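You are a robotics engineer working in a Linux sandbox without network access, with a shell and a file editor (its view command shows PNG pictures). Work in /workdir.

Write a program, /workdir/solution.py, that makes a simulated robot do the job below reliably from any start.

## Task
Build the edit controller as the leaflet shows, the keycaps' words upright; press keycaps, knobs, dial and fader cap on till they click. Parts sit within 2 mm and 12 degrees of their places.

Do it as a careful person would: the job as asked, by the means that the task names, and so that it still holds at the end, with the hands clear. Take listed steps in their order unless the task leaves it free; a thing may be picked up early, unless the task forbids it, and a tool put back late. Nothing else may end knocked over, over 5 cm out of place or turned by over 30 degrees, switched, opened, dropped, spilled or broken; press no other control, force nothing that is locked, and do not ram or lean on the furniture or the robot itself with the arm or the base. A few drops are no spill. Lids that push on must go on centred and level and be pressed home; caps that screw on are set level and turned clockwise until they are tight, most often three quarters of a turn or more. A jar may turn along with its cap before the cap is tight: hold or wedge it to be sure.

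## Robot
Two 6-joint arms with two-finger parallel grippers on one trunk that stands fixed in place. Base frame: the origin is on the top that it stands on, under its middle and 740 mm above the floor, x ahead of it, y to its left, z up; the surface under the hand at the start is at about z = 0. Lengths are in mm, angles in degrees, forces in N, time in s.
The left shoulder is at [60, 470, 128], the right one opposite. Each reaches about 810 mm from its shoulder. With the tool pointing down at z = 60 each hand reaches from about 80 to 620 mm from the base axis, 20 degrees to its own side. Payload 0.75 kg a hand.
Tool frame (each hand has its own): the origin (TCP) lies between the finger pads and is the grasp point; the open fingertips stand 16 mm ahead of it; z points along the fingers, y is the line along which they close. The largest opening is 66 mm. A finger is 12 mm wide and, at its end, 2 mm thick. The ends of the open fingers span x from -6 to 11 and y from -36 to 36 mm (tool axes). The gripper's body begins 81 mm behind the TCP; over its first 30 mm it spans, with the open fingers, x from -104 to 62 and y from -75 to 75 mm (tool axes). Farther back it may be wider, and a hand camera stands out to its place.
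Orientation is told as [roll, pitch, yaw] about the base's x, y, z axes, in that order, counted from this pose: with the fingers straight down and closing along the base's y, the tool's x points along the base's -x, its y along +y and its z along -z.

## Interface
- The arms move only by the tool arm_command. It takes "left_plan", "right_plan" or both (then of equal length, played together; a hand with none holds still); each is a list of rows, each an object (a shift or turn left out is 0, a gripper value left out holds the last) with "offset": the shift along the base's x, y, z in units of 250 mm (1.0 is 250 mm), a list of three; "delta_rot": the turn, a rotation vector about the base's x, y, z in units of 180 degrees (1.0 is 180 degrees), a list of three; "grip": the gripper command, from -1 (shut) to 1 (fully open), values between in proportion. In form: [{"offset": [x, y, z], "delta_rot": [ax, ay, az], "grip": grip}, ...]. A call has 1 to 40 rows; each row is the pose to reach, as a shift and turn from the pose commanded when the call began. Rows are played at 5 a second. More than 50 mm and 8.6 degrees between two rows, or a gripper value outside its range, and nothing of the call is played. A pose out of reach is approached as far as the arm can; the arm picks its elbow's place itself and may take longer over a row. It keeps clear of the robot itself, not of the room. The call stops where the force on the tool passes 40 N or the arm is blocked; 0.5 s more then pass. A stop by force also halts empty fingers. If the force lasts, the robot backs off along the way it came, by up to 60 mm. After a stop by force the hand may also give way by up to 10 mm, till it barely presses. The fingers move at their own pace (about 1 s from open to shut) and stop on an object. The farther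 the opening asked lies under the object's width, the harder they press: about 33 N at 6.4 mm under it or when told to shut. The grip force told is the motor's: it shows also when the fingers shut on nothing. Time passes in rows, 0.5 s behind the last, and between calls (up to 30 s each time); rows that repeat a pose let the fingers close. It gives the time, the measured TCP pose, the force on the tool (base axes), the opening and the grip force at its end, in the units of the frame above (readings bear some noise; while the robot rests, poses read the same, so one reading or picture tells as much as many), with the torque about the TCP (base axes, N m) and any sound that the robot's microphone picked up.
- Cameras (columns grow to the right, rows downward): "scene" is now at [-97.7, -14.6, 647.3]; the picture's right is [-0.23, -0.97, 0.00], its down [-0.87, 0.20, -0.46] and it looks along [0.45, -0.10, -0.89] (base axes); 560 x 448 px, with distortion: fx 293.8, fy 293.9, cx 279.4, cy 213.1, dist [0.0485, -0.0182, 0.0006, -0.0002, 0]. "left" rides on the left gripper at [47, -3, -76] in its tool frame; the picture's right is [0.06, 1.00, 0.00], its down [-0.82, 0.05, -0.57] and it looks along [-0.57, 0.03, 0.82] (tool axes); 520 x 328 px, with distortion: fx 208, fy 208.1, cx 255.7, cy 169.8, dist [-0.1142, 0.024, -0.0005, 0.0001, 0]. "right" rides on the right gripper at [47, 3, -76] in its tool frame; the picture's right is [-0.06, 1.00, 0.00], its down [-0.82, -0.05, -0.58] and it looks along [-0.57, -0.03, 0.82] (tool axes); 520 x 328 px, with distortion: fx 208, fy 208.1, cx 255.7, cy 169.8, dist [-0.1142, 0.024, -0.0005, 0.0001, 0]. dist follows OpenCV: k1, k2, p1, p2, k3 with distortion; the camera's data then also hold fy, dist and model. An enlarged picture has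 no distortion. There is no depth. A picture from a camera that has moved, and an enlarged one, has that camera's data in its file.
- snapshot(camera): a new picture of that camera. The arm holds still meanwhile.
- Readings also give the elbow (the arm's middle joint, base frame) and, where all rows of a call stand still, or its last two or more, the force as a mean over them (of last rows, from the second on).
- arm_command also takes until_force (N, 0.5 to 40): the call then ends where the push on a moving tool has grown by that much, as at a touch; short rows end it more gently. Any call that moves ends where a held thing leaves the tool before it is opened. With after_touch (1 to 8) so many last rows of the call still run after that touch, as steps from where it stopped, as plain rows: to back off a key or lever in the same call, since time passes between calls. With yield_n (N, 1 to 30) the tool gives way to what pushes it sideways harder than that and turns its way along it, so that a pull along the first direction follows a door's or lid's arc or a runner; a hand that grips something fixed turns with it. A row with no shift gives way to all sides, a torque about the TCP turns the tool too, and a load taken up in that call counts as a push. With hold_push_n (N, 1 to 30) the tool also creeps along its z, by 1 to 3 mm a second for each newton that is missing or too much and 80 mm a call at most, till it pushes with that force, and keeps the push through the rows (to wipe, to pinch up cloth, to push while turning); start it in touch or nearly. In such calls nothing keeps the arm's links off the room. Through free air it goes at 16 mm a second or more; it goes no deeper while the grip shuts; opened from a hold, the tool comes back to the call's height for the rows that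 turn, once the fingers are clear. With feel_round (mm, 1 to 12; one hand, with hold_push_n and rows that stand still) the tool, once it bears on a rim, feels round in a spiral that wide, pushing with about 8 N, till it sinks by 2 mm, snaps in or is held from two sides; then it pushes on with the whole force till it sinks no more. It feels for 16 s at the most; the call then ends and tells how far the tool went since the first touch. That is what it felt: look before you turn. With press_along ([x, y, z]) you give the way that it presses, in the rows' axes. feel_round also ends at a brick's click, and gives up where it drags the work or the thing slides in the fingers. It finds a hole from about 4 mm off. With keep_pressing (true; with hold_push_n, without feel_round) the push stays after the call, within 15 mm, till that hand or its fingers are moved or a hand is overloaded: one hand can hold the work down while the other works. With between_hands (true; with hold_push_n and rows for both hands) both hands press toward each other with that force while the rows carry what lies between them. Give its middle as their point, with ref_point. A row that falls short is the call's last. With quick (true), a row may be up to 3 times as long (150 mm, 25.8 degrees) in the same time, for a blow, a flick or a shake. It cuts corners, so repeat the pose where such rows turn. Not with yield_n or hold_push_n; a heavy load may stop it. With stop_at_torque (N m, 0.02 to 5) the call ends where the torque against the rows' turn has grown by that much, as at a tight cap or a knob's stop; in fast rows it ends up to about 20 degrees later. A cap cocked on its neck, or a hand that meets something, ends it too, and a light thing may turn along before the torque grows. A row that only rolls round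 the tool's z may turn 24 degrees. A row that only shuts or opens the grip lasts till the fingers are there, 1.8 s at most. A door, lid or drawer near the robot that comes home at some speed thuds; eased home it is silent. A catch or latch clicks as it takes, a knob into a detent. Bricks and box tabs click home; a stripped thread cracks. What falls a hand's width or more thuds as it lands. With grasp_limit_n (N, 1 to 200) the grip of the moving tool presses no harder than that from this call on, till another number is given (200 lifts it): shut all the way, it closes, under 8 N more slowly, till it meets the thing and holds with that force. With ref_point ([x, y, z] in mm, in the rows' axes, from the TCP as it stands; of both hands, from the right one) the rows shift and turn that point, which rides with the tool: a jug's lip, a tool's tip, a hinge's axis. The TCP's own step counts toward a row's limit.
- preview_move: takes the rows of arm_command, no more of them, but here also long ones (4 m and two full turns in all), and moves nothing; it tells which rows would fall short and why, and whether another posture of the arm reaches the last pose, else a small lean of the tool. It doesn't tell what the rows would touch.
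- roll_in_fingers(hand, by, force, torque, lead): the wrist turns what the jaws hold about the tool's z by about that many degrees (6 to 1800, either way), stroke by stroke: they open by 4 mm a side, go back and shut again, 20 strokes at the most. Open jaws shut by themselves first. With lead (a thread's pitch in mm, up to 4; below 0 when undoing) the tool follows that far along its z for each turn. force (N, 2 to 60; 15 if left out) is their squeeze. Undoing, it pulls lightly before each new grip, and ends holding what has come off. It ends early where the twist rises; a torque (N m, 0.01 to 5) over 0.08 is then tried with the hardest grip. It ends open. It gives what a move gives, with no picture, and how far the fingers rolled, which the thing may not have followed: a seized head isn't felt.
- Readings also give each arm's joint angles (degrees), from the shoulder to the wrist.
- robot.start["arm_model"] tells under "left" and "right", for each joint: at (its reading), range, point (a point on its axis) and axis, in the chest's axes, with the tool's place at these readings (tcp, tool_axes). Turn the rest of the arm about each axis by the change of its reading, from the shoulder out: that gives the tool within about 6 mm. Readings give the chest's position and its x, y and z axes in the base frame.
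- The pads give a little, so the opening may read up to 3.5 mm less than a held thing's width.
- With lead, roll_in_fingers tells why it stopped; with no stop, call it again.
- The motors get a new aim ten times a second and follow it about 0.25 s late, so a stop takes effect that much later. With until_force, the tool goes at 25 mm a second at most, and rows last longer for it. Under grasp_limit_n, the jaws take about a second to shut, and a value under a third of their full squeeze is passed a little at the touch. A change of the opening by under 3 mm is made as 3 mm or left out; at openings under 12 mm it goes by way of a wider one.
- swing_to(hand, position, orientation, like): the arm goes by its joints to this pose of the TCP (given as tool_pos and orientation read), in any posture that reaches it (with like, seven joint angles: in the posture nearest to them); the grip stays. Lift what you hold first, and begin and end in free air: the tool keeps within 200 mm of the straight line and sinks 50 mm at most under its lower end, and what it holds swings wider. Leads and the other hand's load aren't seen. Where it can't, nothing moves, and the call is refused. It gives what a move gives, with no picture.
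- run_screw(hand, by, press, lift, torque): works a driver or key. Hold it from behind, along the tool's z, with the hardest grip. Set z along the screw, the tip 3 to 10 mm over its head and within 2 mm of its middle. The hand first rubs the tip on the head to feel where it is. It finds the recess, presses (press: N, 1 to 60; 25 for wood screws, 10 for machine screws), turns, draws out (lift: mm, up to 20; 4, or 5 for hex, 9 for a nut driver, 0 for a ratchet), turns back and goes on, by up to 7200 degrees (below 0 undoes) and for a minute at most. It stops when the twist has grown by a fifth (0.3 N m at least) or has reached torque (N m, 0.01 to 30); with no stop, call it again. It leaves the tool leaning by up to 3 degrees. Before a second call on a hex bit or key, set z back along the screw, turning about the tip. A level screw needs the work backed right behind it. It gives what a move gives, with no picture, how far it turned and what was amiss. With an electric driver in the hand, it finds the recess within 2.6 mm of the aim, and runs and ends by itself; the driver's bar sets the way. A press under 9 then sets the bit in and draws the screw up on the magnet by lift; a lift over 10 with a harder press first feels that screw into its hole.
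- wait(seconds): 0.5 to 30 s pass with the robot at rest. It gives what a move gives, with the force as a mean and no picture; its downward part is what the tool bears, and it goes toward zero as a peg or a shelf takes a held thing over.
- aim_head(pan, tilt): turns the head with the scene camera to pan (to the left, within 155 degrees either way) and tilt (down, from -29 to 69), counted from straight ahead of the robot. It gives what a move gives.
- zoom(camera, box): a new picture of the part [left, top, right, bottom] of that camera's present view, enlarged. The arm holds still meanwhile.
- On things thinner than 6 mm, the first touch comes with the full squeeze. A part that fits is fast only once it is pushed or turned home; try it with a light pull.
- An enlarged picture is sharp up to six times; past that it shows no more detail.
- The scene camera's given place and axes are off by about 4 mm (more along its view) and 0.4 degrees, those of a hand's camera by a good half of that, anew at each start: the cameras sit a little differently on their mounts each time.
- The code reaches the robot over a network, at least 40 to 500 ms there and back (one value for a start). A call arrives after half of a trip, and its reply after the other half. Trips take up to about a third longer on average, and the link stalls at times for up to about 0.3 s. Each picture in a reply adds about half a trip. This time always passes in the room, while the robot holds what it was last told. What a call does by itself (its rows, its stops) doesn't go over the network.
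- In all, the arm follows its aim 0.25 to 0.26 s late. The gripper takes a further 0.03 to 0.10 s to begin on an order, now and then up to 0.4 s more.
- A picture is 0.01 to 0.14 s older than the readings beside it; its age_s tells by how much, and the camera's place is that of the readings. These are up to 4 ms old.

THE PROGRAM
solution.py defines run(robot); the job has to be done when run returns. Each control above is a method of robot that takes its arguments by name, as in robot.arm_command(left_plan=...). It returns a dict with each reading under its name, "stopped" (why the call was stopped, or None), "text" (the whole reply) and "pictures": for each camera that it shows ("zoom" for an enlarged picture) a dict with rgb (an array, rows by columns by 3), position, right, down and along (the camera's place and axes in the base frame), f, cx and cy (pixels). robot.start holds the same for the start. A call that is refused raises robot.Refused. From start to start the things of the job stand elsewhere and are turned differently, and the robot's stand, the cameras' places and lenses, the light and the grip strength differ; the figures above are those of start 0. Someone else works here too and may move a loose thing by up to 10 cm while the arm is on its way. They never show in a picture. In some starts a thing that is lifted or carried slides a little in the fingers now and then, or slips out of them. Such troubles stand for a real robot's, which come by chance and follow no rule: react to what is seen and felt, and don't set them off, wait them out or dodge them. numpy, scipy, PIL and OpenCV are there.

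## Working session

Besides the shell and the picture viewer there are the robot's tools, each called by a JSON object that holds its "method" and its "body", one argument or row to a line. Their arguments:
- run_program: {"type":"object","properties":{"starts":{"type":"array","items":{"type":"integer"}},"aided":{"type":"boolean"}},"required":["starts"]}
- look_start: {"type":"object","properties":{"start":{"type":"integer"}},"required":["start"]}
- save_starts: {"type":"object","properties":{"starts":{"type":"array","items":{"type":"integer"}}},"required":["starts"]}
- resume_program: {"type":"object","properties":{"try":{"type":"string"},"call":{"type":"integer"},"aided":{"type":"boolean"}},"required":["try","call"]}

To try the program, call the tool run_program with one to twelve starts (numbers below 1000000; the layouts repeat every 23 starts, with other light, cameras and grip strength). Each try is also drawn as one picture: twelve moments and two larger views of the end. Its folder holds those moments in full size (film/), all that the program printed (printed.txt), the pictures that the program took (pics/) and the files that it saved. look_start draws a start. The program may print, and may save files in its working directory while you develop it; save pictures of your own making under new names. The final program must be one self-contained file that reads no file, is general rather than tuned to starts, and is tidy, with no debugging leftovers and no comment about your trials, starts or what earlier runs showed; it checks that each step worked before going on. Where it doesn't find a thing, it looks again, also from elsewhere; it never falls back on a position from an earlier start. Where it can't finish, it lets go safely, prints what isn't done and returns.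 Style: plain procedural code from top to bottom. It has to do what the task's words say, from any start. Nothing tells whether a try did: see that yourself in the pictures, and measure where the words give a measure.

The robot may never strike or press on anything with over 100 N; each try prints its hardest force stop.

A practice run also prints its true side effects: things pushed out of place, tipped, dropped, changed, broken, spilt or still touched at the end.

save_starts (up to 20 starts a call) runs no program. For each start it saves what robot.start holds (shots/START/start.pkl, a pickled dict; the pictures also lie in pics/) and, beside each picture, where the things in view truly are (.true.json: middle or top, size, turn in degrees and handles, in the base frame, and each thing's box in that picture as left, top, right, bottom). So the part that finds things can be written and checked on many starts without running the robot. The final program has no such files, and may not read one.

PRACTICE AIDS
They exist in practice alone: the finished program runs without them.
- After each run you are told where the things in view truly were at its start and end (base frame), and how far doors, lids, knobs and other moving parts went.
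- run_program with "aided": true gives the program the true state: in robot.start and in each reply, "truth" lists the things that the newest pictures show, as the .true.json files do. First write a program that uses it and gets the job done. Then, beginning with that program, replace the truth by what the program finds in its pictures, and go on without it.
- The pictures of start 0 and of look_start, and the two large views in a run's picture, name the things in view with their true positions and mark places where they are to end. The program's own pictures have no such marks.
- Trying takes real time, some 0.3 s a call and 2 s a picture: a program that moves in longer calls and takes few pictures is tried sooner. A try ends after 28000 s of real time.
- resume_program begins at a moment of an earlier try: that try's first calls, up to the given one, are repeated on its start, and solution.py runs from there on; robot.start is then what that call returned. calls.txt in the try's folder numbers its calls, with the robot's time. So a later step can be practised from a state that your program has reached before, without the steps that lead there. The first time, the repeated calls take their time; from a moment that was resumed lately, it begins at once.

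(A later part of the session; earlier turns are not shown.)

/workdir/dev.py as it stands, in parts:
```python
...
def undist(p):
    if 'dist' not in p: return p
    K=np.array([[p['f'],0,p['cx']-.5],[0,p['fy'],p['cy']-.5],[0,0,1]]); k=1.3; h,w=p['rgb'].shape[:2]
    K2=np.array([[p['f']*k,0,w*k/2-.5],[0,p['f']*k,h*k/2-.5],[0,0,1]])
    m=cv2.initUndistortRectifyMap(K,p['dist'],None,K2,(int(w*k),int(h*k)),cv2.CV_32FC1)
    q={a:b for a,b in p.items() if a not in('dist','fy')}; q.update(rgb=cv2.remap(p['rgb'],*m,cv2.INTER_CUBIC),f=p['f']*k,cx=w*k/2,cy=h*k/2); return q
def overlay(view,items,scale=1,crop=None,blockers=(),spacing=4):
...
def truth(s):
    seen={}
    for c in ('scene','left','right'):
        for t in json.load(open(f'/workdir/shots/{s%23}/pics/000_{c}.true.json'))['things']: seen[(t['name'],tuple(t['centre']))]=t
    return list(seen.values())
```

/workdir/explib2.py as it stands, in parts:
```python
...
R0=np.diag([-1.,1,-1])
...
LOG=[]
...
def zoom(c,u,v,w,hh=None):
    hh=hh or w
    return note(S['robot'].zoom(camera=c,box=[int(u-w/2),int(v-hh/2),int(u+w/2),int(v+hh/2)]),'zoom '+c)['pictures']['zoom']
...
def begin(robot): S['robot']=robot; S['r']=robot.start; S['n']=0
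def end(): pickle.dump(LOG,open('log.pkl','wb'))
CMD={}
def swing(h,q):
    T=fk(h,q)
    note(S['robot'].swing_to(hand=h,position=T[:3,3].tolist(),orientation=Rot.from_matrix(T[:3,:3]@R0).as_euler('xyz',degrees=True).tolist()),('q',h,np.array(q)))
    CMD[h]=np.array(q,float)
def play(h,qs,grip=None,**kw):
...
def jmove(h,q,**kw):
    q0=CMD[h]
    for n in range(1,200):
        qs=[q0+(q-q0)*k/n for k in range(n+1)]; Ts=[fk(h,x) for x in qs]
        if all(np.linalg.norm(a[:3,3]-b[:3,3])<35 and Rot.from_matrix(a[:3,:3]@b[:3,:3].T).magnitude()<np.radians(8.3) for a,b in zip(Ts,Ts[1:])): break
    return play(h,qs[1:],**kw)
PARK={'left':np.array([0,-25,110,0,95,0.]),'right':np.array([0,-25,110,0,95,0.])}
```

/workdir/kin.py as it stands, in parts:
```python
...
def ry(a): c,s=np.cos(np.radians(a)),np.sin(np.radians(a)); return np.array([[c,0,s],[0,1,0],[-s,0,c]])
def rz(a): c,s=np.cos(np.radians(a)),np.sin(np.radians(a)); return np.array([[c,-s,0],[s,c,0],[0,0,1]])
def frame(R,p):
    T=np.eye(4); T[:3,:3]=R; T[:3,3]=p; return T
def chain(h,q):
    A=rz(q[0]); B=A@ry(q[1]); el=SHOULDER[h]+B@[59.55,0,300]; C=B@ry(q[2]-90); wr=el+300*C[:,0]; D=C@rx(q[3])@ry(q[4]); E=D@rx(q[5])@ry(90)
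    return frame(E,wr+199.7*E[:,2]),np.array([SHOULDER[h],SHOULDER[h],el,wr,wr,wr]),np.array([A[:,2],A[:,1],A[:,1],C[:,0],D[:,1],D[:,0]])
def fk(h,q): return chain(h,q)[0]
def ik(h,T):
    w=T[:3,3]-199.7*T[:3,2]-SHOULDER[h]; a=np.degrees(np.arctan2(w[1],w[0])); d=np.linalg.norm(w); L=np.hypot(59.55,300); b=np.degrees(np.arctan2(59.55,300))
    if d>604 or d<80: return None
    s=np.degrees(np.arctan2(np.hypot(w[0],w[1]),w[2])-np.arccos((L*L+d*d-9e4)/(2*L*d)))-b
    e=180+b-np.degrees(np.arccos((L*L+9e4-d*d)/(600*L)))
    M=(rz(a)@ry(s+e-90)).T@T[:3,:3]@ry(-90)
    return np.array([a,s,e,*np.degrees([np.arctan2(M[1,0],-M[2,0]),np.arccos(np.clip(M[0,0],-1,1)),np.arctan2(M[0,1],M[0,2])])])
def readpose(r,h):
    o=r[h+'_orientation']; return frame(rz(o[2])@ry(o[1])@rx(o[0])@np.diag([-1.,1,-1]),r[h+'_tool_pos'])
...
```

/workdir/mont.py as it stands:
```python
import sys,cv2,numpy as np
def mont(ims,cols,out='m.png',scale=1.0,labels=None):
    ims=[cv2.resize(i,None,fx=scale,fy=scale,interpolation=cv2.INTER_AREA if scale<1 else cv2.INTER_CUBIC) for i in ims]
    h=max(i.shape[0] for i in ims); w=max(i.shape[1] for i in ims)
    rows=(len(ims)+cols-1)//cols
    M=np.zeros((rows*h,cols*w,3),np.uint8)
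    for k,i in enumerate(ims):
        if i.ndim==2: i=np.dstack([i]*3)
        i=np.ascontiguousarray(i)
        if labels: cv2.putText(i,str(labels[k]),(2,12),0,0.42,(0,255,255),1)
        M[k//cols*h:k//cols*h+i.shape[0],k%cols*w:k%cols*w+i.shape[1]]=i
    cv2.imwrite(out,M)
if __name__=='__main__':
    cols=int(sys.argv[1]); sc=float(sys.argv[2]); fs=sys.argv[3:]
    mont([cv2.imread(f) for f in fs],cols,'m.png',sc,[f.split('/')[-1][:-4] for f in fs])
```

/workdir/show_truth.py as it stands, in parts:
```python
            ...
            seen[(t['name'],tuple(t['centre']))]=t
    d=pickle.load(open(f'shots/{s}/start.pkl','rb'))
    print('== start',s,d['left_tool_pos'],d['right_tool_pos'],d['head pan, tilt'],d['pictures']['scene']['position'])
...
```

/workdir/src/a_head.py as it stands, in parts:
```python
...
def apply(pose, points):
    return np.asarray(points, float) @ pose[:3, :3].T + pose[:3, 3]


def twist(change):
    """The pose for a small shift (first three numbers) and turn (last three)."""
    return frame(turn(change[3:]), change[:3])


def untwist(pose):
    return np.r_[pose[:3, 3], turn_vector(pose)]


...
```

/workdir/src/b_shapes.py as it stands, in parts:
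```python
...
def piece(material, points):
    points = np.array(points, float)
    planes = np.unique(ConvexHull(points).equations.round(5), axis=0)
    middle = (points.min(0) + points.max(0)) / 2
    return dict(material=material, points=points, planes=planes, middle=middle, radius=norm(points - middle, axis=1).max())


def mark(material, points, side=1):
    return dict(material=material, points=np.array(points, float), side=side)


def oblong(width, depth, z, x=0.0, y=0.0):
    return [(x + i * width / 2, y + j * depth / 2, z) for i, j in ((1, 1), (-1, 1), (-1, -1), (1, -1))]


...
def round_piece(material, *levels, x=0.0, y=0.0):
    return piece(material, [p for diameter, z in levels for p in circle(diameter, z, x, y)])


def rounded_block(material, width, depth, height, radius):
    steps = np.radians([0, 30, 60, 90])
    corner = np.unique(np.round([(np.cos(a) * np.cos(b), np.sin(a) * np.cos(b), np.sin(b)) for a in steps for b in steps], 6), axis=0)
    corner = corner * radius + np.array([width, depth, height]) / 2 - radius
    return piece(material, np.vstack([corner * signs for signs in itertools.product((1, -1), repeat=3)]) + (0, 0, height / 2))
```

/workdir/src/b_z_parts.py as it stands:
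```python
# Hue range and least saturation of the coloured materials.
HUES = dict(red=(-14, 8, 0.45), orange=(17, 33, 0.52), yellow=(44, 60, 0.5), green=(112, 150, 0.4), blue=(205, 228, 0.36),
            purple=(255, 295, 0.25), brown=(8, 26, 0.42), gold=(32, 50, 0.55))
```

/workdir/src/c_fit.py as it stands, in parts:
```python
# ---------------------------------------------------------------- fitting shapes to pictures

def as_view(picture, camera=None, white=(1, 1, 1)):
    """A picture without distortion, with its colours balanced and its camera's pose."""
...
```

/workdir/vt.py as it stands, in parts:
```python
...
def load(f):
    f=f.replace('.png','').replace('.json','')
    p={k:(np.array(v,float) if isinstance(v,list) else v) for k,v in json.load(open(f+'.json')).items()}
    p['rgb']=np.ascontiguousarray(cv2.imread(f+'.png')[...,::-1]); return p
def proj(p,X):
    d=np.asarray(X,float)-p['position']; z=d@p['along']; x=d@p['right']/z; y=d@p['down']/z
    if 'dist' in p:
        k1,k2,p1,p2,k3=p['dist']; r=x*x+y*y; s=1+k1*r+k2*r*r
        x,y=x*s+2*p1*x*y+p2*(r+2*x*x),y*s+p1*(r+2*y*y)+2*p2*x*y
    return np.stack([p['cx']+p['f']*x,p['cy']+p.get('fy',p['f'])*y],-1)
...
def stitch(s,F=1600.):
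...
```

View /workdir/m.png

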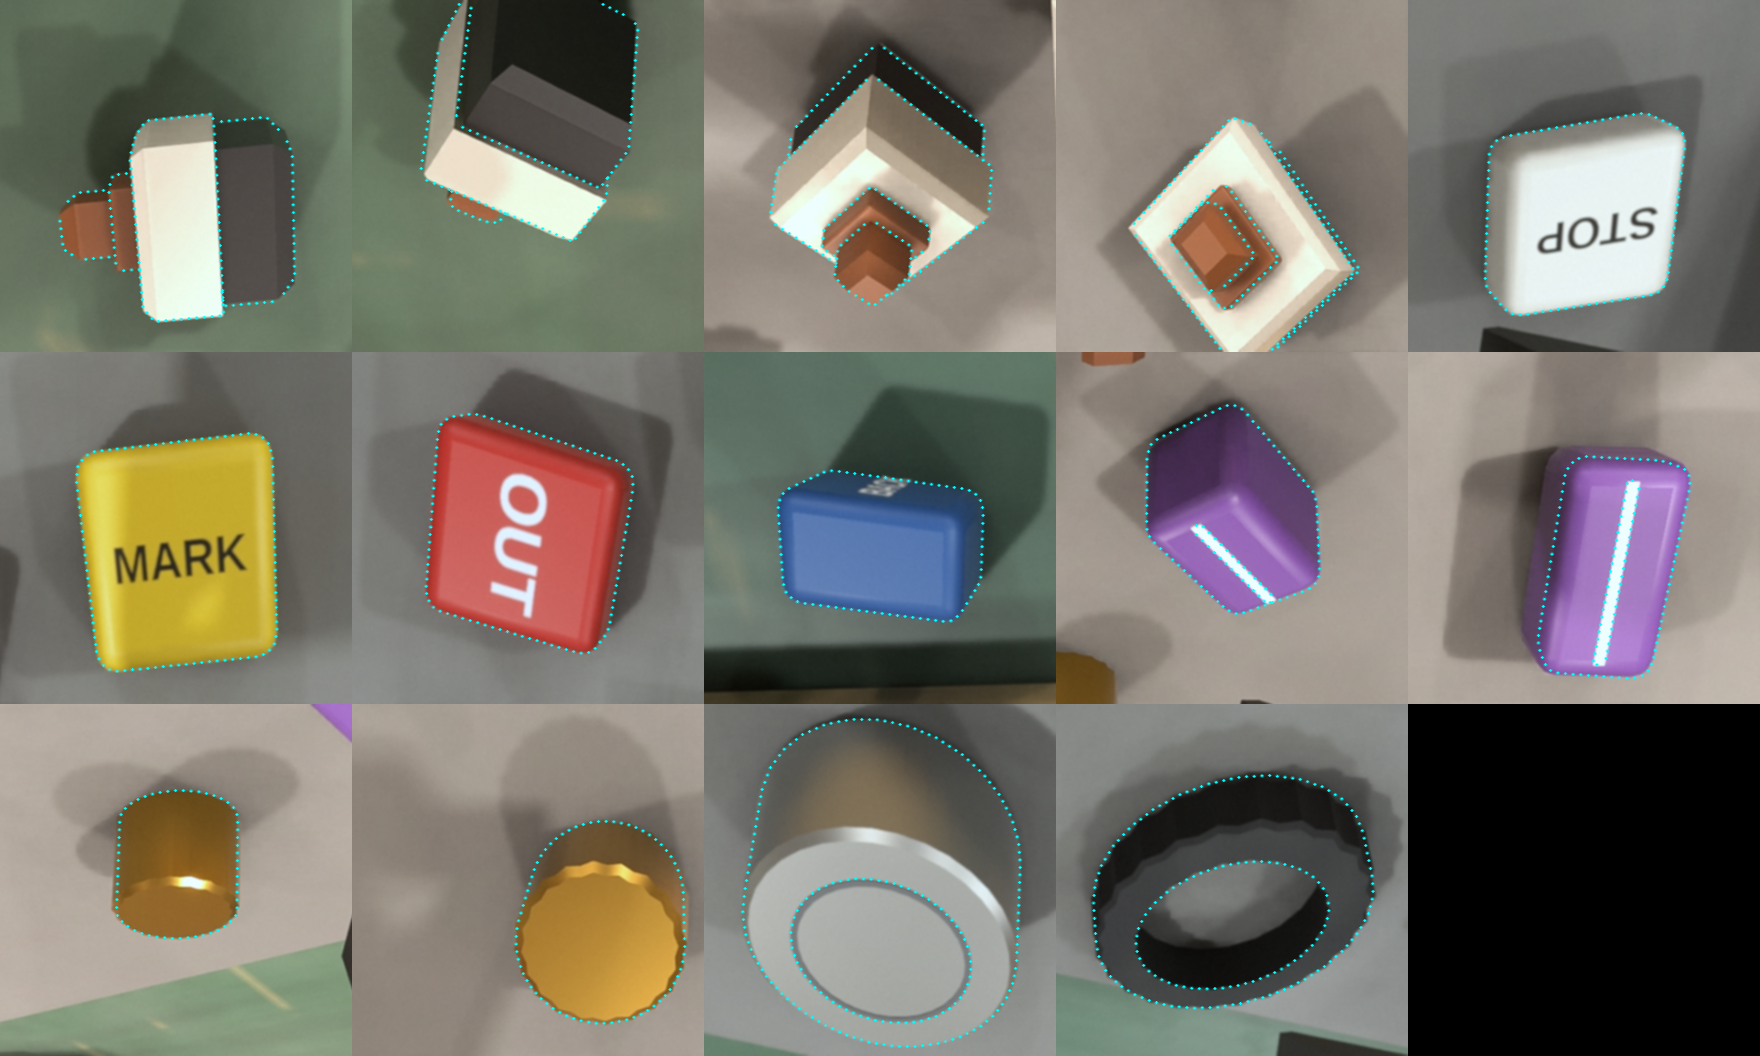

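```bash
cd /workdir
cat >> src/b_z_parts.py <<'E'

BOARD_HEIGHT = 15.0
CASE_HEIGHT = 26.0
SOCKETS = [(x, y) for y in (26, -26) for x in (-100, -64, -28)]
LEVER, SHAFTS, HUB = (18, 8), [(64, 44), (108, 44)], (84, -22)

CASE_BODY = rounded_block("any", 260, 136, 24, 3)
CASE_BODY = piece("any", CASE_BODY["points"] - (0, 0, 24))
CASE = ([CASE_BODY, mark("dark", oblong(3, 84, 0, LEVER[0])), round_piece("dark", (39, 0), (39, 5), (36, 7), x=HUB[0], y=HUB[1]),
         piece(None, oblong(12, 6, 0, *LEVER) + oblong(12, 6, 2, *LEVER)), piece(None, oblong(8, 3, 0, *LEVER) + oblong(8, 3, 13, *LEVER)),
         round_piece(None, (6, 7), (6, 17), x=HUB[0], y=HUB[1])]
        + [mark("dark", oblong(16.4, 16.4, 0, x, y)) for x, y in SOCKETS]
        + [mark("dark", oblong(7.5, 0.8, 0, LEVER[0] + x, y)) for x in (-5.25, 5.25) for y in range(-36, 37, 12)]
        + [round_piece("any", (6, 0), (6, 1), x=x, y=y) for x in (-122, 122) for y in (-60, 60)]
        + [round_piece(None, (6, 0), (6, 14), x=x, y=y) for x, y in SHAFTS])
E
cat > t_case.py <<'E'
from dev import *
import kin
out={}; ims=[]
for s in (0,3,7,8,10,14,15,16,18,21):
    v=as_view(stitch(s)); t=[t for t in truth(s) if t['name']=='controller case'][0]
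    G=frame(rz(t['yaw']),np.array(t['centre'])+[0,0,4.5]); G=frame(ry(-t['tilt'])@G[:3,:3],G[:3,3])
    T,sc,_=fit(v,CASE,G,[8,8,8,3,3,2],search=14,widths=(8,5,3,2,1.5,1,.7,.7))
    print(s,round(sc,2),T[:3,3]-G[:3,3],untwist(inv(G)@T)[3:],end=' | ')
    if s in(0,15): ims.append(overlay(v,[(CASE,T)],.9,700))
    log=pickle.load(open(f'data/s{s}/log.pkl','rb')); qs=[(log[i-1][1],r) for i,(n,tag,r) in enumerate(log) if tag=='wait']
    rows=[]
    for f,(tag,r) in zip(sorted(glob.glob(f'data/s{s}/0[1-9]*_left.png')+glob.glob(f'data/s{s}/0[1-9]*_right.png')+glob.glob(f'data/s{s}/1*_right.png')),qs):
        h=tag[1]; assert h in f
        w=as_view(undist(load(f))); tool=kin.readpose(r,h)
        fing=[piece(None,[(x,sg*y,z) for x,y,z in [(-8,31,17),(4,31,17),(-8,37,17),(4,37,17),(35,31,-60),(-25,31,-60),(35,75,-60),(-25,75,-60),(32,60,-35)]]) for sg in(1,-1)]
        best=max((fit(w,CASE,T@frame(rz(a)),[10,10,10,3,3,3],[(fing,tool)],search=28,widths=(8,5,3,2,1.5,1,.7,.7),spacing=2.5) for a in(-4,0,4)),key=lambda r:r[1])
        cam=T@inv(best[0])@w['camera']
        rows.append(dict(h=h,cmd=tag[2],tool=tool,q=kin.ik(h,tool),cam=cam,given=w['camera'],score=best[1],cov=best[2],F=r[h+'_contact_force'],case=T))
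        if s==0 and len(rows) in(1,2,14,15): ims.append(overlay(w,[(CASE,best[0])],.93,blockers=[(fing,tool)]))
    out[s]=rows; print(np.array([r['score'] for r in rows]).round(1))
pickle.dump(out,open('data/armcal.pkl','wb')); mont(ims,3)
E
time python3 t_case.py
```

```text
0 0.91 [ 7.58 -2.79 -1.77] [-0.18  0.15  0.04] | [0.9 0.9 0.9 0.9 0.9 0.9 0.9 0.8 0.9 0.9 0.8 1.  0.9 0.8 0.9 0.8 0.8 0.9 0.7 0.8 0.8 0.8 0.8 0.8]
3 0.89 [1.38 6.75 3.14] [ 0.24 -0.31  0.03] | [0.9 0.7 0.9 0.6 0.8 0.9 0.8 0.8 0.7 0.8 0.8 0.8 0.9 0.9 0.9 0.7 0.9 0.9 0.9 0.7 0.9 0.9 0.9 0.9]
7 0.89 [-6.52 -2.37  7.4 ] [-0.37 -0.22  0.07] | [0.9 0.9 0.8 0.9 0.9 0.8 0.9 0.9 0.8 0.9 0.9 0.7 0.9 0.8 0.8 0.8 0.8 0.8 0.8 0.8 0.8 0.8 0.8 0.8]
8 0.89 [ 9.29 -1.64 -5.46] [-0.29  0.09  0.  ] | [0.9 0.9 0.9 0.8 0.8 0.8 0.8 0.9 0.8 0.8 0.8 0.8 0.9 0.9 0.9 0.9 0.9 0.9 0.9 0.9 0.8 0.8 0.9 0.9]
10 0.89 [3.86 4.61 4.81] [-0.35  0.42 -0.07] | [0.9 0.9 0.9 0.9 0.9 0.8 0.9 0.9 0.9 0.9 0.9 0.9 0.6 0.8 0.5 0.8 0.9 0.8 0.7 0.9 0.8 0.9 0.8 0.8]
14 0.89 [-6.86  5.37  7.51] [0.27 0.16 0.01] | [0.9 0.8 0.9 0.8 0.9 0.9 0.8 0.9 0.9 0.8 0.8 0.8 0.9 0.9 0.9 0.9 0.9 0.9 0.9 0.9 0.9 0.9 0.9 0.8]
15 0.88 [-2.82 -5.86 -0.83] [ 0.01 -0.33  0.12] | [0.8 0.9 0.8 0.9 0.5 0.9 0.9 0.8 0.8 0.8 0.6 0.9 0.8 0.9 0.9 0.9 0.9 0.9 0.9 0.9 0.9 0.9 0.9 0.9]
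16 0.9 [-0.71 -3.38 -5.11] [-0.53 -0.01  0.06] | [0.9 0.9 0.7 0.8 0.9 0.9 0.6 0.9 0.9 0.9 0.9 0.9 0.8 0.9 0.8 0.8 0.9 0.8 0.8 0.8 0.8 0.7 0.8 0.8]
18 0.85 [ 4.62 -0.16  7.8 ] [0.13 0.02 0.35] | [0.9 0.9 0.9 0.9 0.9 0.8 0.9 0.8 0.9 0.9 0.9 0.9 0.9 0.9 0.9 0.9 0.9 0.9 0.9 0.9 0.9 0.9 0.9 0.9]
21 0.91 [-3.6   1.67 -3.13] [ 0.19 -0.34 -0.26] | [0.9 0.9 0.9 0.9 0.9 0.9 0.9 0.9 0.8 0.9 0.8 0.9 0.9 0.9 0.9 0.8 1.  0.9 0.8 0.9 0.9 0.9 0.9 0.9]
real	1m20.847s
user	1m20.148s
sys	0m0.473s
```

View /workdir/m.png

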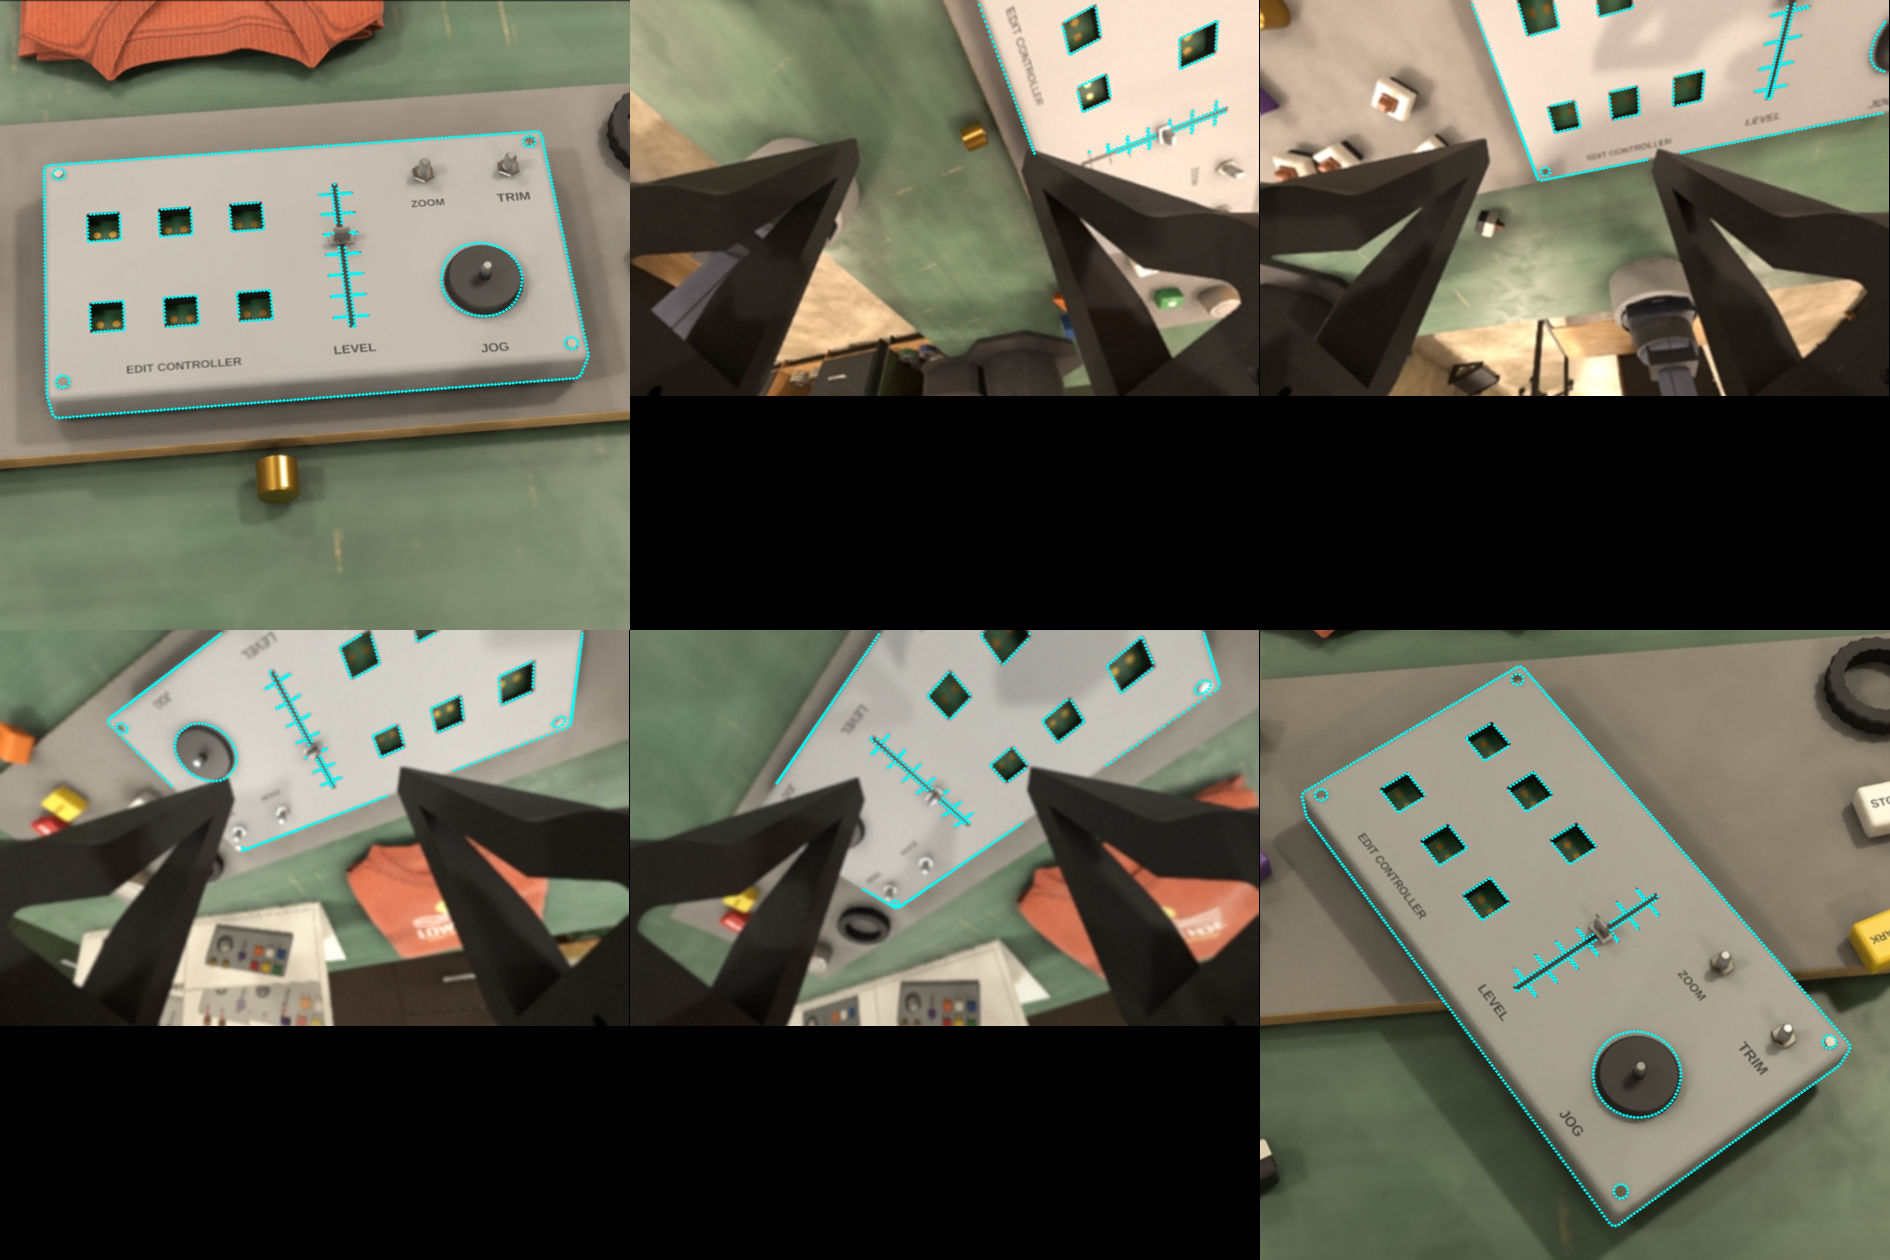

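```bash
cd /workdir; cat > t_arm.py <<'E'
from dev import *
import kin
D=pickle.load(open('data/armcal.pkl','rb'))
def grav(h,q):
    T,pts,ax=kin.chain(h,q)
    ms=[(0.8,(pts[1]+pts[2])/2*.4+.6*pts[2],2),(0.7,(pts[2]+pts[3])/2,3),(0.3,pts[3]+T[:3,2]*40,5),(0.65,apply(T,[-15,0,-100]),6)]
    return np.array([sum(m*9.81e-3*np.cross(p-pts[j],[0,0,-1])@ax[j] for m,p,k in ms if j<k) for j in range(6)])
def mount(h):
    s=1 if h=='left' else -1
    R=np.array([[.06*s,1,0],[-.82,.05*s,-.572],[-.572,.033*s,.82]]).T
    return frame(Rotation.from_matrix(R).as_matrix(),(47,-3*s,-75.3))
if __name__=='__main__':
  for s,rows in list(D.items())[:4]:
    for h in('left','right'):
        rr=[r for r in rows if r['h']==h and r['score']>.75]
        e=np.array([untwist(inv(r['tool'])@r['cam']@inv(mount(h))) for r in rr])
        print(s,h,'tool err mean',e.mean(0),'sd',e.std(0))
  A=[]
  for s,rows in D.items():
    for h in('left','right'):
        al=[r for r in rows if r['h']==h]
        for i,r in enumerate(al):
            r['g']=grav(h,r['q']); r['dir']=np.sign(r['cmd']-al[i-1]['cmd']) if i else np.sign(r['cmd']-[0,-25,110,0,95,0]); 
            if i: A.append(np.r_[r['cmd']-r['q'],r['cmd']-al[i-1]['cmd'],r['g'],s])
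  A=np.array(A)
  for j in range(6):
    ok=np.abs(A[:,6+j])>4; X=np.c_[np.ones(len(A)),np.sign(A[:,6+j]),A[:,12+j],np.sign(A[:,6+j])*np.abs(A[:,12+j])][ok]
    c=np.linalg.lstsq(X,A[ok,j],rcond=None)[0]; print('lag joint',j,'const,dir,grav,dir*|grav|',c.round(3),'res',(A[ok,j]-X@c).std().round(2),'grav range',A[:,12+j].min().round(2),A[:,12+j].max().round(2))
  for use in ('off','off+g','off+g+dir','off+g+sg'):
    R=[];P=[]
    for s,rows in D.items():
      for h in('left','right'):
        rr=[r for r in rows if r['h']==h and r['score']>.75]
        sd=np.r_[[2,2,2,2,2,3],[2,2,2,.4,.4,.4],[6,6,6,.3,.3,.3],np.array([0,.3,.3,1,1,1])*('g' in use)+1e-6,np.ones(6)*.5*('dir' in use or 'sg' in use)+1e-6]
        def res(x,raw=False):
            x=x*sd; o=[]
            for r in rr:
                cam=twist(x[12:18])@kin.fk(h,r['q']+x[:6]+x[18:24]*r['g']+x[24:30]*(r['dir'] if 'dir' in use else np.tanh(r['g']*30)))@mount(h)@twist(x[6:12])
                e=untwist(inv(r['case'])@r['cam']@inv(cam)@r['case'])
                o.append(untwist(inv(cam@inv(mount(h)))@r['cam']@inv(mount(h))) if raw else np.linalg.solve(np.linalg.cholesky(r['cov']*9+np.diag([.3,.3,.3,.1,.1,.1])**2),e))
            return np.array(o) if raw else np.r_[np.concatenate(o),x/sd]
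        x=least_squares(res,np.zeros(30),max_nfev=4).x; R.append(res(x,True)); P.append(x*sd)
    print(use,'rms',np.vstack(R).std(0),'median abs',np.median(np.abs(np.vstack(R)),0)); P=np.array(P)
    if use!='off': print(' mean',P.mean(0),'\n sd  ',P.std(0))
E
time python3 t_arm.py
```

```text
0 left tool err mean [ 1.4   5.86 -1.19 -0.63 -2.67 -1.27] sd [3.84 2.98 1.94 1.83 0.67 0.62]
0 right tool err mean [-1.69 -3.11 -0.96 -0.29 -0.25 -2.75] sd [6.49 5.35 1.25 0.78 0.87 0.22]
3 left tool err mean [-0.23  0.36 -3.37  0.33 -0.67  3.65] sd [1.7  1.82 0.66 1.1  0.77 0.08]
3 right tool err mean [-0.47 -0.09 -6.09 -1.15 -0.91 -2.  ] sd [3.45 3.03 0.8  1.22 1.48 0.17]
7 left tool err mean [-7.05  3.47 -6.13 -0.35 -1.48 -2.74] sd [4.83 6.26 0.32 0.94 0.54 0.13]
7 right tool err mean [-4.3   6.21 -8.39 -0.2  -3.07  1.97] sd [7.1  3.71 1.22 2.2  1.7  0.86]
8 left tool err mean [-5.66  0.53  4.15 -0.78 -0.95 -1.06] sd [4.2  7.62 0.74 1.13 1.45 0.33]
8 right tool err mean [-1.82 -2.86  6.67  0.38 -1.7   1.57] sd [4.   4.08 2.26 1.59 1.38 0.35]
lag joint 0 const,dir,grav,dir*|grav| [-0.01  0.22  0.    0.  ] res 0.14 grav range 0.0 0.0
lag joint 1 const,dir,grav,dir*|grav| [-0.2   0.05 -0.12  0.08] res 0.18 grav range 2.71 9.61
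lag joint 2 const,dir,grav,dir*|grav| [-0.57  1.44 -0.01 -0.26] res 0.32 grav range 3.44 4.13
lag joint 3 const,dir,grav,dir*|grav| [0.01 0.09 0.09 1.01] res 0.17 grav range -0.41 0.43
lag joint 4 const,dir,grav,dir*|grav| [ 0.05  0.04 -0.14  0.55] res 0.26 grav range -0.25 0.47
lag joint 5 const,dir,grav,dir*|grav| [-0.    0.35 -3.1   2.76] res 0.18 grav range -0.0 0.0
off rms [0.6  0.7  0.77 0.33 0.29 0.14] median abs [0.33 0.27 0.24 0.13 0.19 0.07]
off+g rms [0.61 0.68 0.75 0.32 0.28 0.14] median abs [0.31 0.3  0.25 0.13 0.19 0.07]
 mean [ 0.03  0.26  0.56  0.15 -0.64 -0.41  0.24 -0.04 -0.98 -0.27 -0.03 -0.04 -0.69 -0.62  3.31  0.05  0.19  0.    0.   -0.02 -0.12 -0.05  0.15 -0.01 -0.    0.    0.   -0.
  0.    0.  ] 
 sd   [0.63 0.55 0.47 2.07 1.29 1.8  1.23 1.07 1.61 0.18 0.16 0.12 4.89 4.35 4.76 0.19 0.29 0.1  0.   0.03 0.13 0.38 0.25 0.06 0.   0.   0.   0.   0.   0.  ]
off+g+dir rms [0.6  0.69 0.75 0.31 0.28 0.14] median abs [0.31 0.27 0.24 0.12 0.18 0.06]
 mean [ 0.03  0.2   0.4   0.15 -0.57 -0.42  0.23 -0.08 -0.93 -0.27 -0.03 -0.04 -0.39 -0.85  2.99  0.04  0.18 -0.    0.   -0.02 -0.08 -0.05  0.11 -0.01  0.01  0.01  0.01  0.
 -0.01  0.01] 
 sd   [0.64 0.56 0.48 2.09 1.24 1.77 1.23 1.01 1.56 0.18 0.16 0.12 4.89 4.23 4.57 0.16 0.31 0.1  0.   0.03 0.13 0.44 0.25 0.06 0.01 0.03 0.02 0.02 0.03 0.03]
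off+g+sg rms [0.59 0.67 0.74 0.31 0.28 0.13] median abs [0.32 0.3  0.25 0.13 0.18 0.06]
 mean [ 0.04  0.25  0.51  0.16 -0.65 -0.39  0.25 -0.06 -1.02 -0.26 -0.03 -0.04 -0.68 -0.56  3.35  0.06  0.18  0.    0.   -0.02 -0.12  0.03  0.05 -0.01  0.    0.02  0.03 -0.02
 -0.   -0.04] 
 sd   [0.63 0.52 0.46 2.06 1.28 1.8  1.24 1.06 1.61 0.17 0.17 0.12 4.77 4.32 4.81 0.19 0.3  0.1  0.   0.03 0.12 0.4  0.29 0.04 0.   0.03 0.03 0.05 0.04 0.33]
real	0m24.288s
user	0m24.119s
sys	0m0.092s
```

```bash
cd /workdir
cat > t_k.py <<'E'
from dev import *
import kin
from t_arm import grav
A=[]
for s in (0,3,7,8,10,14,15,16,18,21):
    log=pickle.load(open(f'data/s{s}/log.pkl','rb'))
    for i,(n,tag,r) in enumerate(log):
        if tag!='wait': continue
        _,h,cmd=log[i-1][1]; T=kin.readpose(r,h); q=kin.ik(h,T); _,pts,ax=kin.chain(h,q)
        tau=(np.cross(ax,T[:3,3]-pts)/1000)@r[h+'_contact_force']+ax@r[h+'_torque']
        A.append(np.r_[tau,q-cmd,grav(h,q),s])
A=np.array(A)
for j in range(6):
    X=np.c_[A[:,6+j],np.ones(len(A)),A[:,12+j]]; c=np.linalg.lstsq(X,A[:,j],rcond=None)[0]
    print(j,'Nm/deg,const,grav',c.round(3),'res',(A[:,j]-X@c).std().round(3),'tau sd',A[:,j].std().round(2),'per start',np.array([np.linalg.lstsq(X[A[:,18]==s],A[A[:,18]==s,j],rcond=None)[0][0] for s in np.unique(A[:,18])]))
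ims=[]
for h in('left','right'):
  for sg in (1,-1):
    acc=[]
    for s in range(23):
        d=pickle.load(open(f'shots/{s}/start.pkl','rb')); p=d['pictures'][h]; T=kin.readpose(d,h)
        x,z=np.meshgrid(np.arange(-30,30,.125),np.arange(-40,25,.125)); P=apply(T,np.stack([x,0*x+sg*33,z],-1))
        from vt import proj
        m=proj(p,P).astype(np.float32)-.5; g=cv2.remap(p['rgb'],m[...,0],m[...,1],cv2.INTER_CUBIC).astype(float); acc.append(np.clip(g,0,110)*2.3)
    im=np.median(acc,0).astype(np.uint8)
    for a in range(-30,30,10): cv2.line(im,((a+30)*8,0),((a+30)*8,600),(255,0,0),1); cv2.putText(im,str(a),((a+30)*8,510),0,.4,(0,0,255))
    for a in range(-40,25,10): cv2.line(im,(0,(a+40)*8),(600,(a+40)*8),(255,0,0),1); cv2.putText(im,str(a),(0,(a+40)*8),0,.4,(0,0,255))
    ims.append(im)
mont(ims,4)
E
python3 t_k.py
```

```text
0 Nm/deg,const,grav [0.36 0.03 0.  ] res 0.258 tau sd 0.27 per start [-0.01  0.57  0.54  0.18  0.27  0.4   0.34  0.67  0.21  0.22]
1 Nm/deg,const,grav [-0.26 -0.57  0.14] res 0.408 tau sd 0.49 per start [-0.32 -0.33 -0.42 -0.21 -0.1  -0.32 -0.32 -0.33 -0.14 -0.24]
2 Nm/deg,const,grav [ 2.35 -5.07  1.02] res 0.989 tau sd 1.6 per start [2.36 3.64 2.24 2.27 1.68 2.73 2.13 2.36 2.45 2.56]
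3 Nm/deg,const,grav [-0.06  0.01 -0.03] res 0.128 tau sd 0.13 per start [ 0.01 -0.32 -0.56  0.   -0.06 -0.09 -0.05  0.06 -0.04 -0.21]
4 Nm/deg,const,grav [-0.55  0.15 -0.28] res 1.156 tau sd 1.17 per start [-2.1   1.56 -1.05 -0.84  0.82 -1.84 -0.02 -0.52 -0.55 -0.71]
5 Nm/deg,const,grav [ 0.12 -0.    1.55] res 0.036 tau sd 0.06 per start [0.14 0.13 0.12 0.08 0.15 0.11 0.13 0.11 0.12 0.11]
```

View /workdir/m.png

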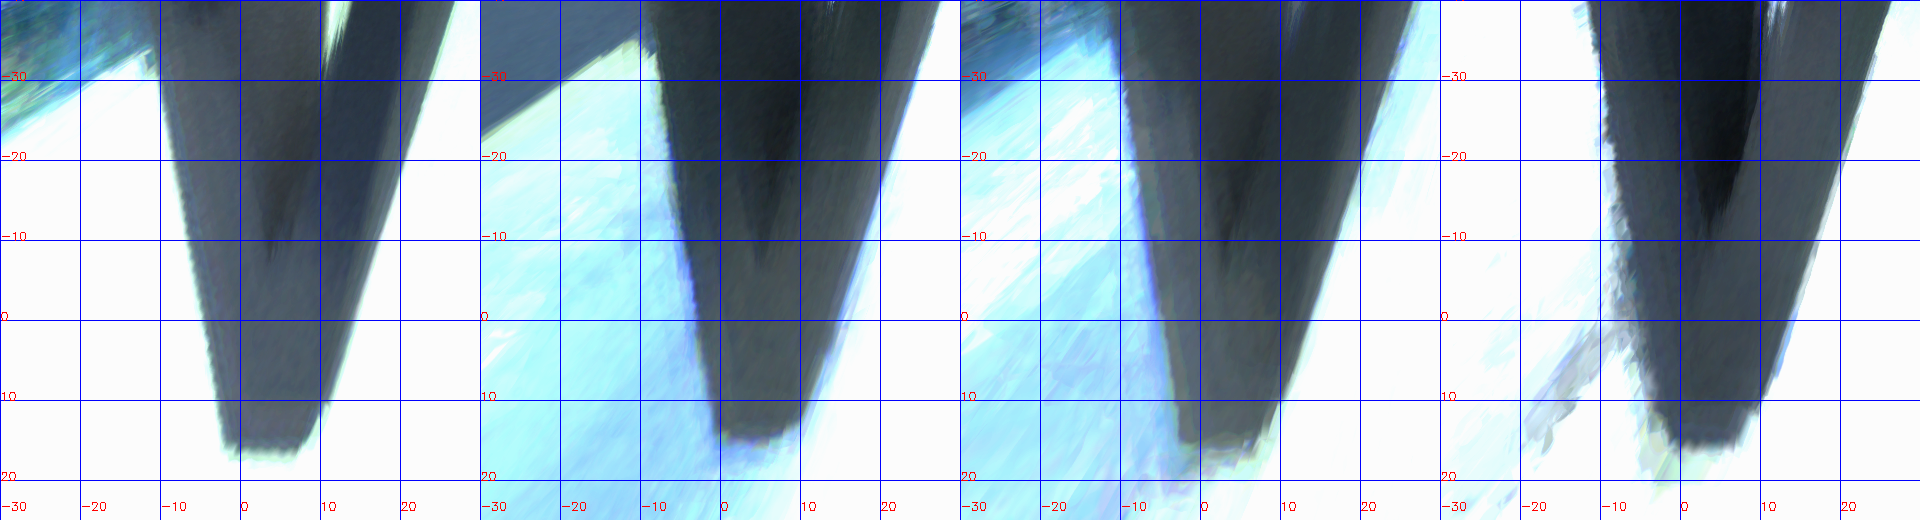

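```bash
cd /workdir; cat explib2.py - > solution.py <<'E'
def run(robot):
    begin(robot); h='left'
    swing(h,PARK[h])
    q0=ik(h,frame(rz(-40)@R0,[270,20,110])); jmove(h,q0)
    zoom(h,256,150,240,150)
    for j in range(6):
        for sg,n in ((1,8),(-1,14),(1,10)):
            for k in range(n):
                q=CMD[h].copy(); q[j]+=sg*(0.1,0.15,0.15,0.12,0.12,0.2)[j]; play(h,[q]); LOG[-1]=(0,('ramp',j,q),LOG[-1][2])
    for g in (-.3,-1):
        play(h,[CMD[h]],grip=g); zoom(h,256,150,240,150)
    q0=ik(h,frame(rz(-40)@R0,[280,10,62])); jmove(h,q0)
    for k in range(22):
        T,pts,ax=chain(h,q0); Jt=np.cross(ax,T[:3,3]-pts)/1000
        q=q0+Jt@[0,0,-(k+1)*2.]/np.array([3,4,3,1,1,1]); r=play(h,[q,q,q]); LOG[-1]=(0,('press',0,q),LOG[-1][2])
        if r['stopped'] or r[h+'_contact_force'][2]>30: break
    jmove(h,q0+[0,-4,0,0,0,0])
    end()
E
```

```text
(no output)
```

{"method": "run_program", "body": {
  "starts": [0,5]
}}

```text
start 0: the program ran to its end; ended at 182 s after 212 calls; force stops 0; side effects: none; picture: runs/010_start0/film.png
truly, at the start (base frame, mm): controller case middle [275.0, -50.0, 37.0], turned -90.0 degrees; key switch middle [150.0, 149.0, 9.0], turned 146.0 degrees; key switch middle [251.0, 252.0, 28.0], turned -30.0 degrees; key switch middle [198.0, 230.0, 28.0], turned 87.0 degrees; key switch middle [278.0, 152.0, 28.0], turned 41.0 degrees; key switch middle [250.0, 218.0, 28.0], turned -79.0 degrees; key switch middle [239.0, 149.0, 28.0], turned -160.0 degrees; shuttle ring middle [350.0, -250.0, 21.0], turned -90.0 degrees; keycap middle [291.0, -316.0, 22.0], turned -100.0 degrees; keycap middle [235.0, -299.0, 22.0], turned 94.0 degrees; keycap middle [247.0, -341.0, 22.0], turned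 -18.0 degrees; keycap middle [168.0, -359.0, 12.0], turned -14.0 degrees; keycap middle [273.0, -235.0, 22.0], turned -82.0 degrees; keycap middle [182.0, -284.0, 17.0], turned 122.0 degrees; jog dial middle [342.0, -340.0, 25.0], turned -90.0 degrees; encoder knob middle [170.0, -26.0, 11.0], turned -92.0 degrees
truly, at the end (base frame, mm): controller case middle [275.0, -50.0, 37.0], turned -90.0 degrees; key switch middle [150.0, 149.0, 9.0], turned 146.0 degrees; key switch middle [251.0, 252.0, 28.0], turned -30.0 degrees; key switch middle [198.0, 230.0, 28.0], turned 87.0 degrees; key switch middle [278.0, 152.0, 28.0], turned 41.0 degrees; key switch middle [250.0, 218.0, 28.0], turned -79.0 degrees; key switch middle [239.0, 149.0, 28.0], turned -160.0 degrees; shuttle ring middle [350.0, -250.0, 21.0], turned -90.0 degrees; keycap middle [291.0, -316.0, 22.0], turned -100.0 degrees; keycap middle [235.0, -299.0, 22.0], turned 94.0 degrees; keycap middle [247.0, -341.0, 22.0], turned -18.0 degrees; keycap middle [168.0, -359.0, 12.0], turned -14.0 degrees; keycap middle [273.0, -235.0, 22.0], turned -82.0 degrees; keycap middle [181.0, -284.0, 17.0], turned 122.0 degrees; jog dial middle [342.0, -340.0, 25.0], turned -90.0 degrees; encoder knob middle [170.0, -26.0, 11.0], turned -92.0 degrees

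start 5: the program ran to its end; ended at 180 s after 211 calls; force stops 0; side effects: none; picture: runs/010_start5/film.png
truly, at the start (base frame, mm): controller case middle [275.0, -50.0, 37.0], turned -90.0 degrees; key switch middle [215.0, 135.0, 28.0], turned -83.0 degrees; key switch middle [263.0, 181.0, 28.0], turned -23.0 degrees; key switch middle [150.0, 199.0, 9.0], turned -167.0 degrees; key switch middle [159.0, 62.0, 9.0], turned 15.0 degrees; key switch middle [271.0, 137.0, 28.0], turned 165.0 degrees; key switch middle [255.0, 219.0, 28.0], turned 80.0 degrees; shuttle ring middle [350.0, -250.0, 21.0], turned -90.0 degrees; keycap middle [273.0, -295.0, 22.0], turned -99.0 degrees; keycap middle [241.0, -367.0, 22.0], turned -71.0 degrees; keycap middle [289.0, -360.0, 22.0], turned -133.0 degrees; keycap middle [194.0, -348.0, 22.0], turned 66.0 degrees; keycap middle [273.0, -235.0, 22.0], turned -82.0 degrees; keycap middle [215.0, -295.0, 22.0], turned -94.0 degrees; jog dial middle [342.0, -340.0, 25.0], turned -90.0 degrees; encoder knob middle [337.0, 112.0, 24.0], turned -82.0 degrees
truly, at the end (base frame, mm): controller case middle [275.0, -50.0, 37.0], turned -90.0 degrees; key switch middle [215.0, 135.0, 28.0], turned -83.0 degrees; key switch middle [263.0, 181.0, 28.0], turned -23.0 degrees; key switch middle [150.0, 199.0, 9.0], turned -167.0 degrees; key switch middle [159.0, 62.0, 9.0], turned 15.0 degrees; key switch middle [271.0, 137.0, 28.0], turned 165.0 degrees; key switch middle [255.0, 219.0, 28.0], turned 80.0 degrees; shuttle ring middle [350.0, -250.0, 21.0], turned -90.0 degrees; keycap middle [273.0, -295.0, 22.0], turned -99.0 degrees; keycap middle [241.0, -367.0, 22.0], turned -71.0 degrees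; keycap middle [289.0, -360.0, 22.0], turned -133.0 degrees; keycap middle [194.0, -348.0, 22.0], turned 66.0 degrees; keycap middle [273.0, -235.0, 22.0], turned -82.0 degrees; keycap middle [215.0, -295.0, 22.0], turned -94.0 degrees; jog dial middle [342.0, -340.0, 25.0], turned -90.0 degrees; encoder knob middle [337.0, 112.0, 24.0], turned -82.0 degrees
```

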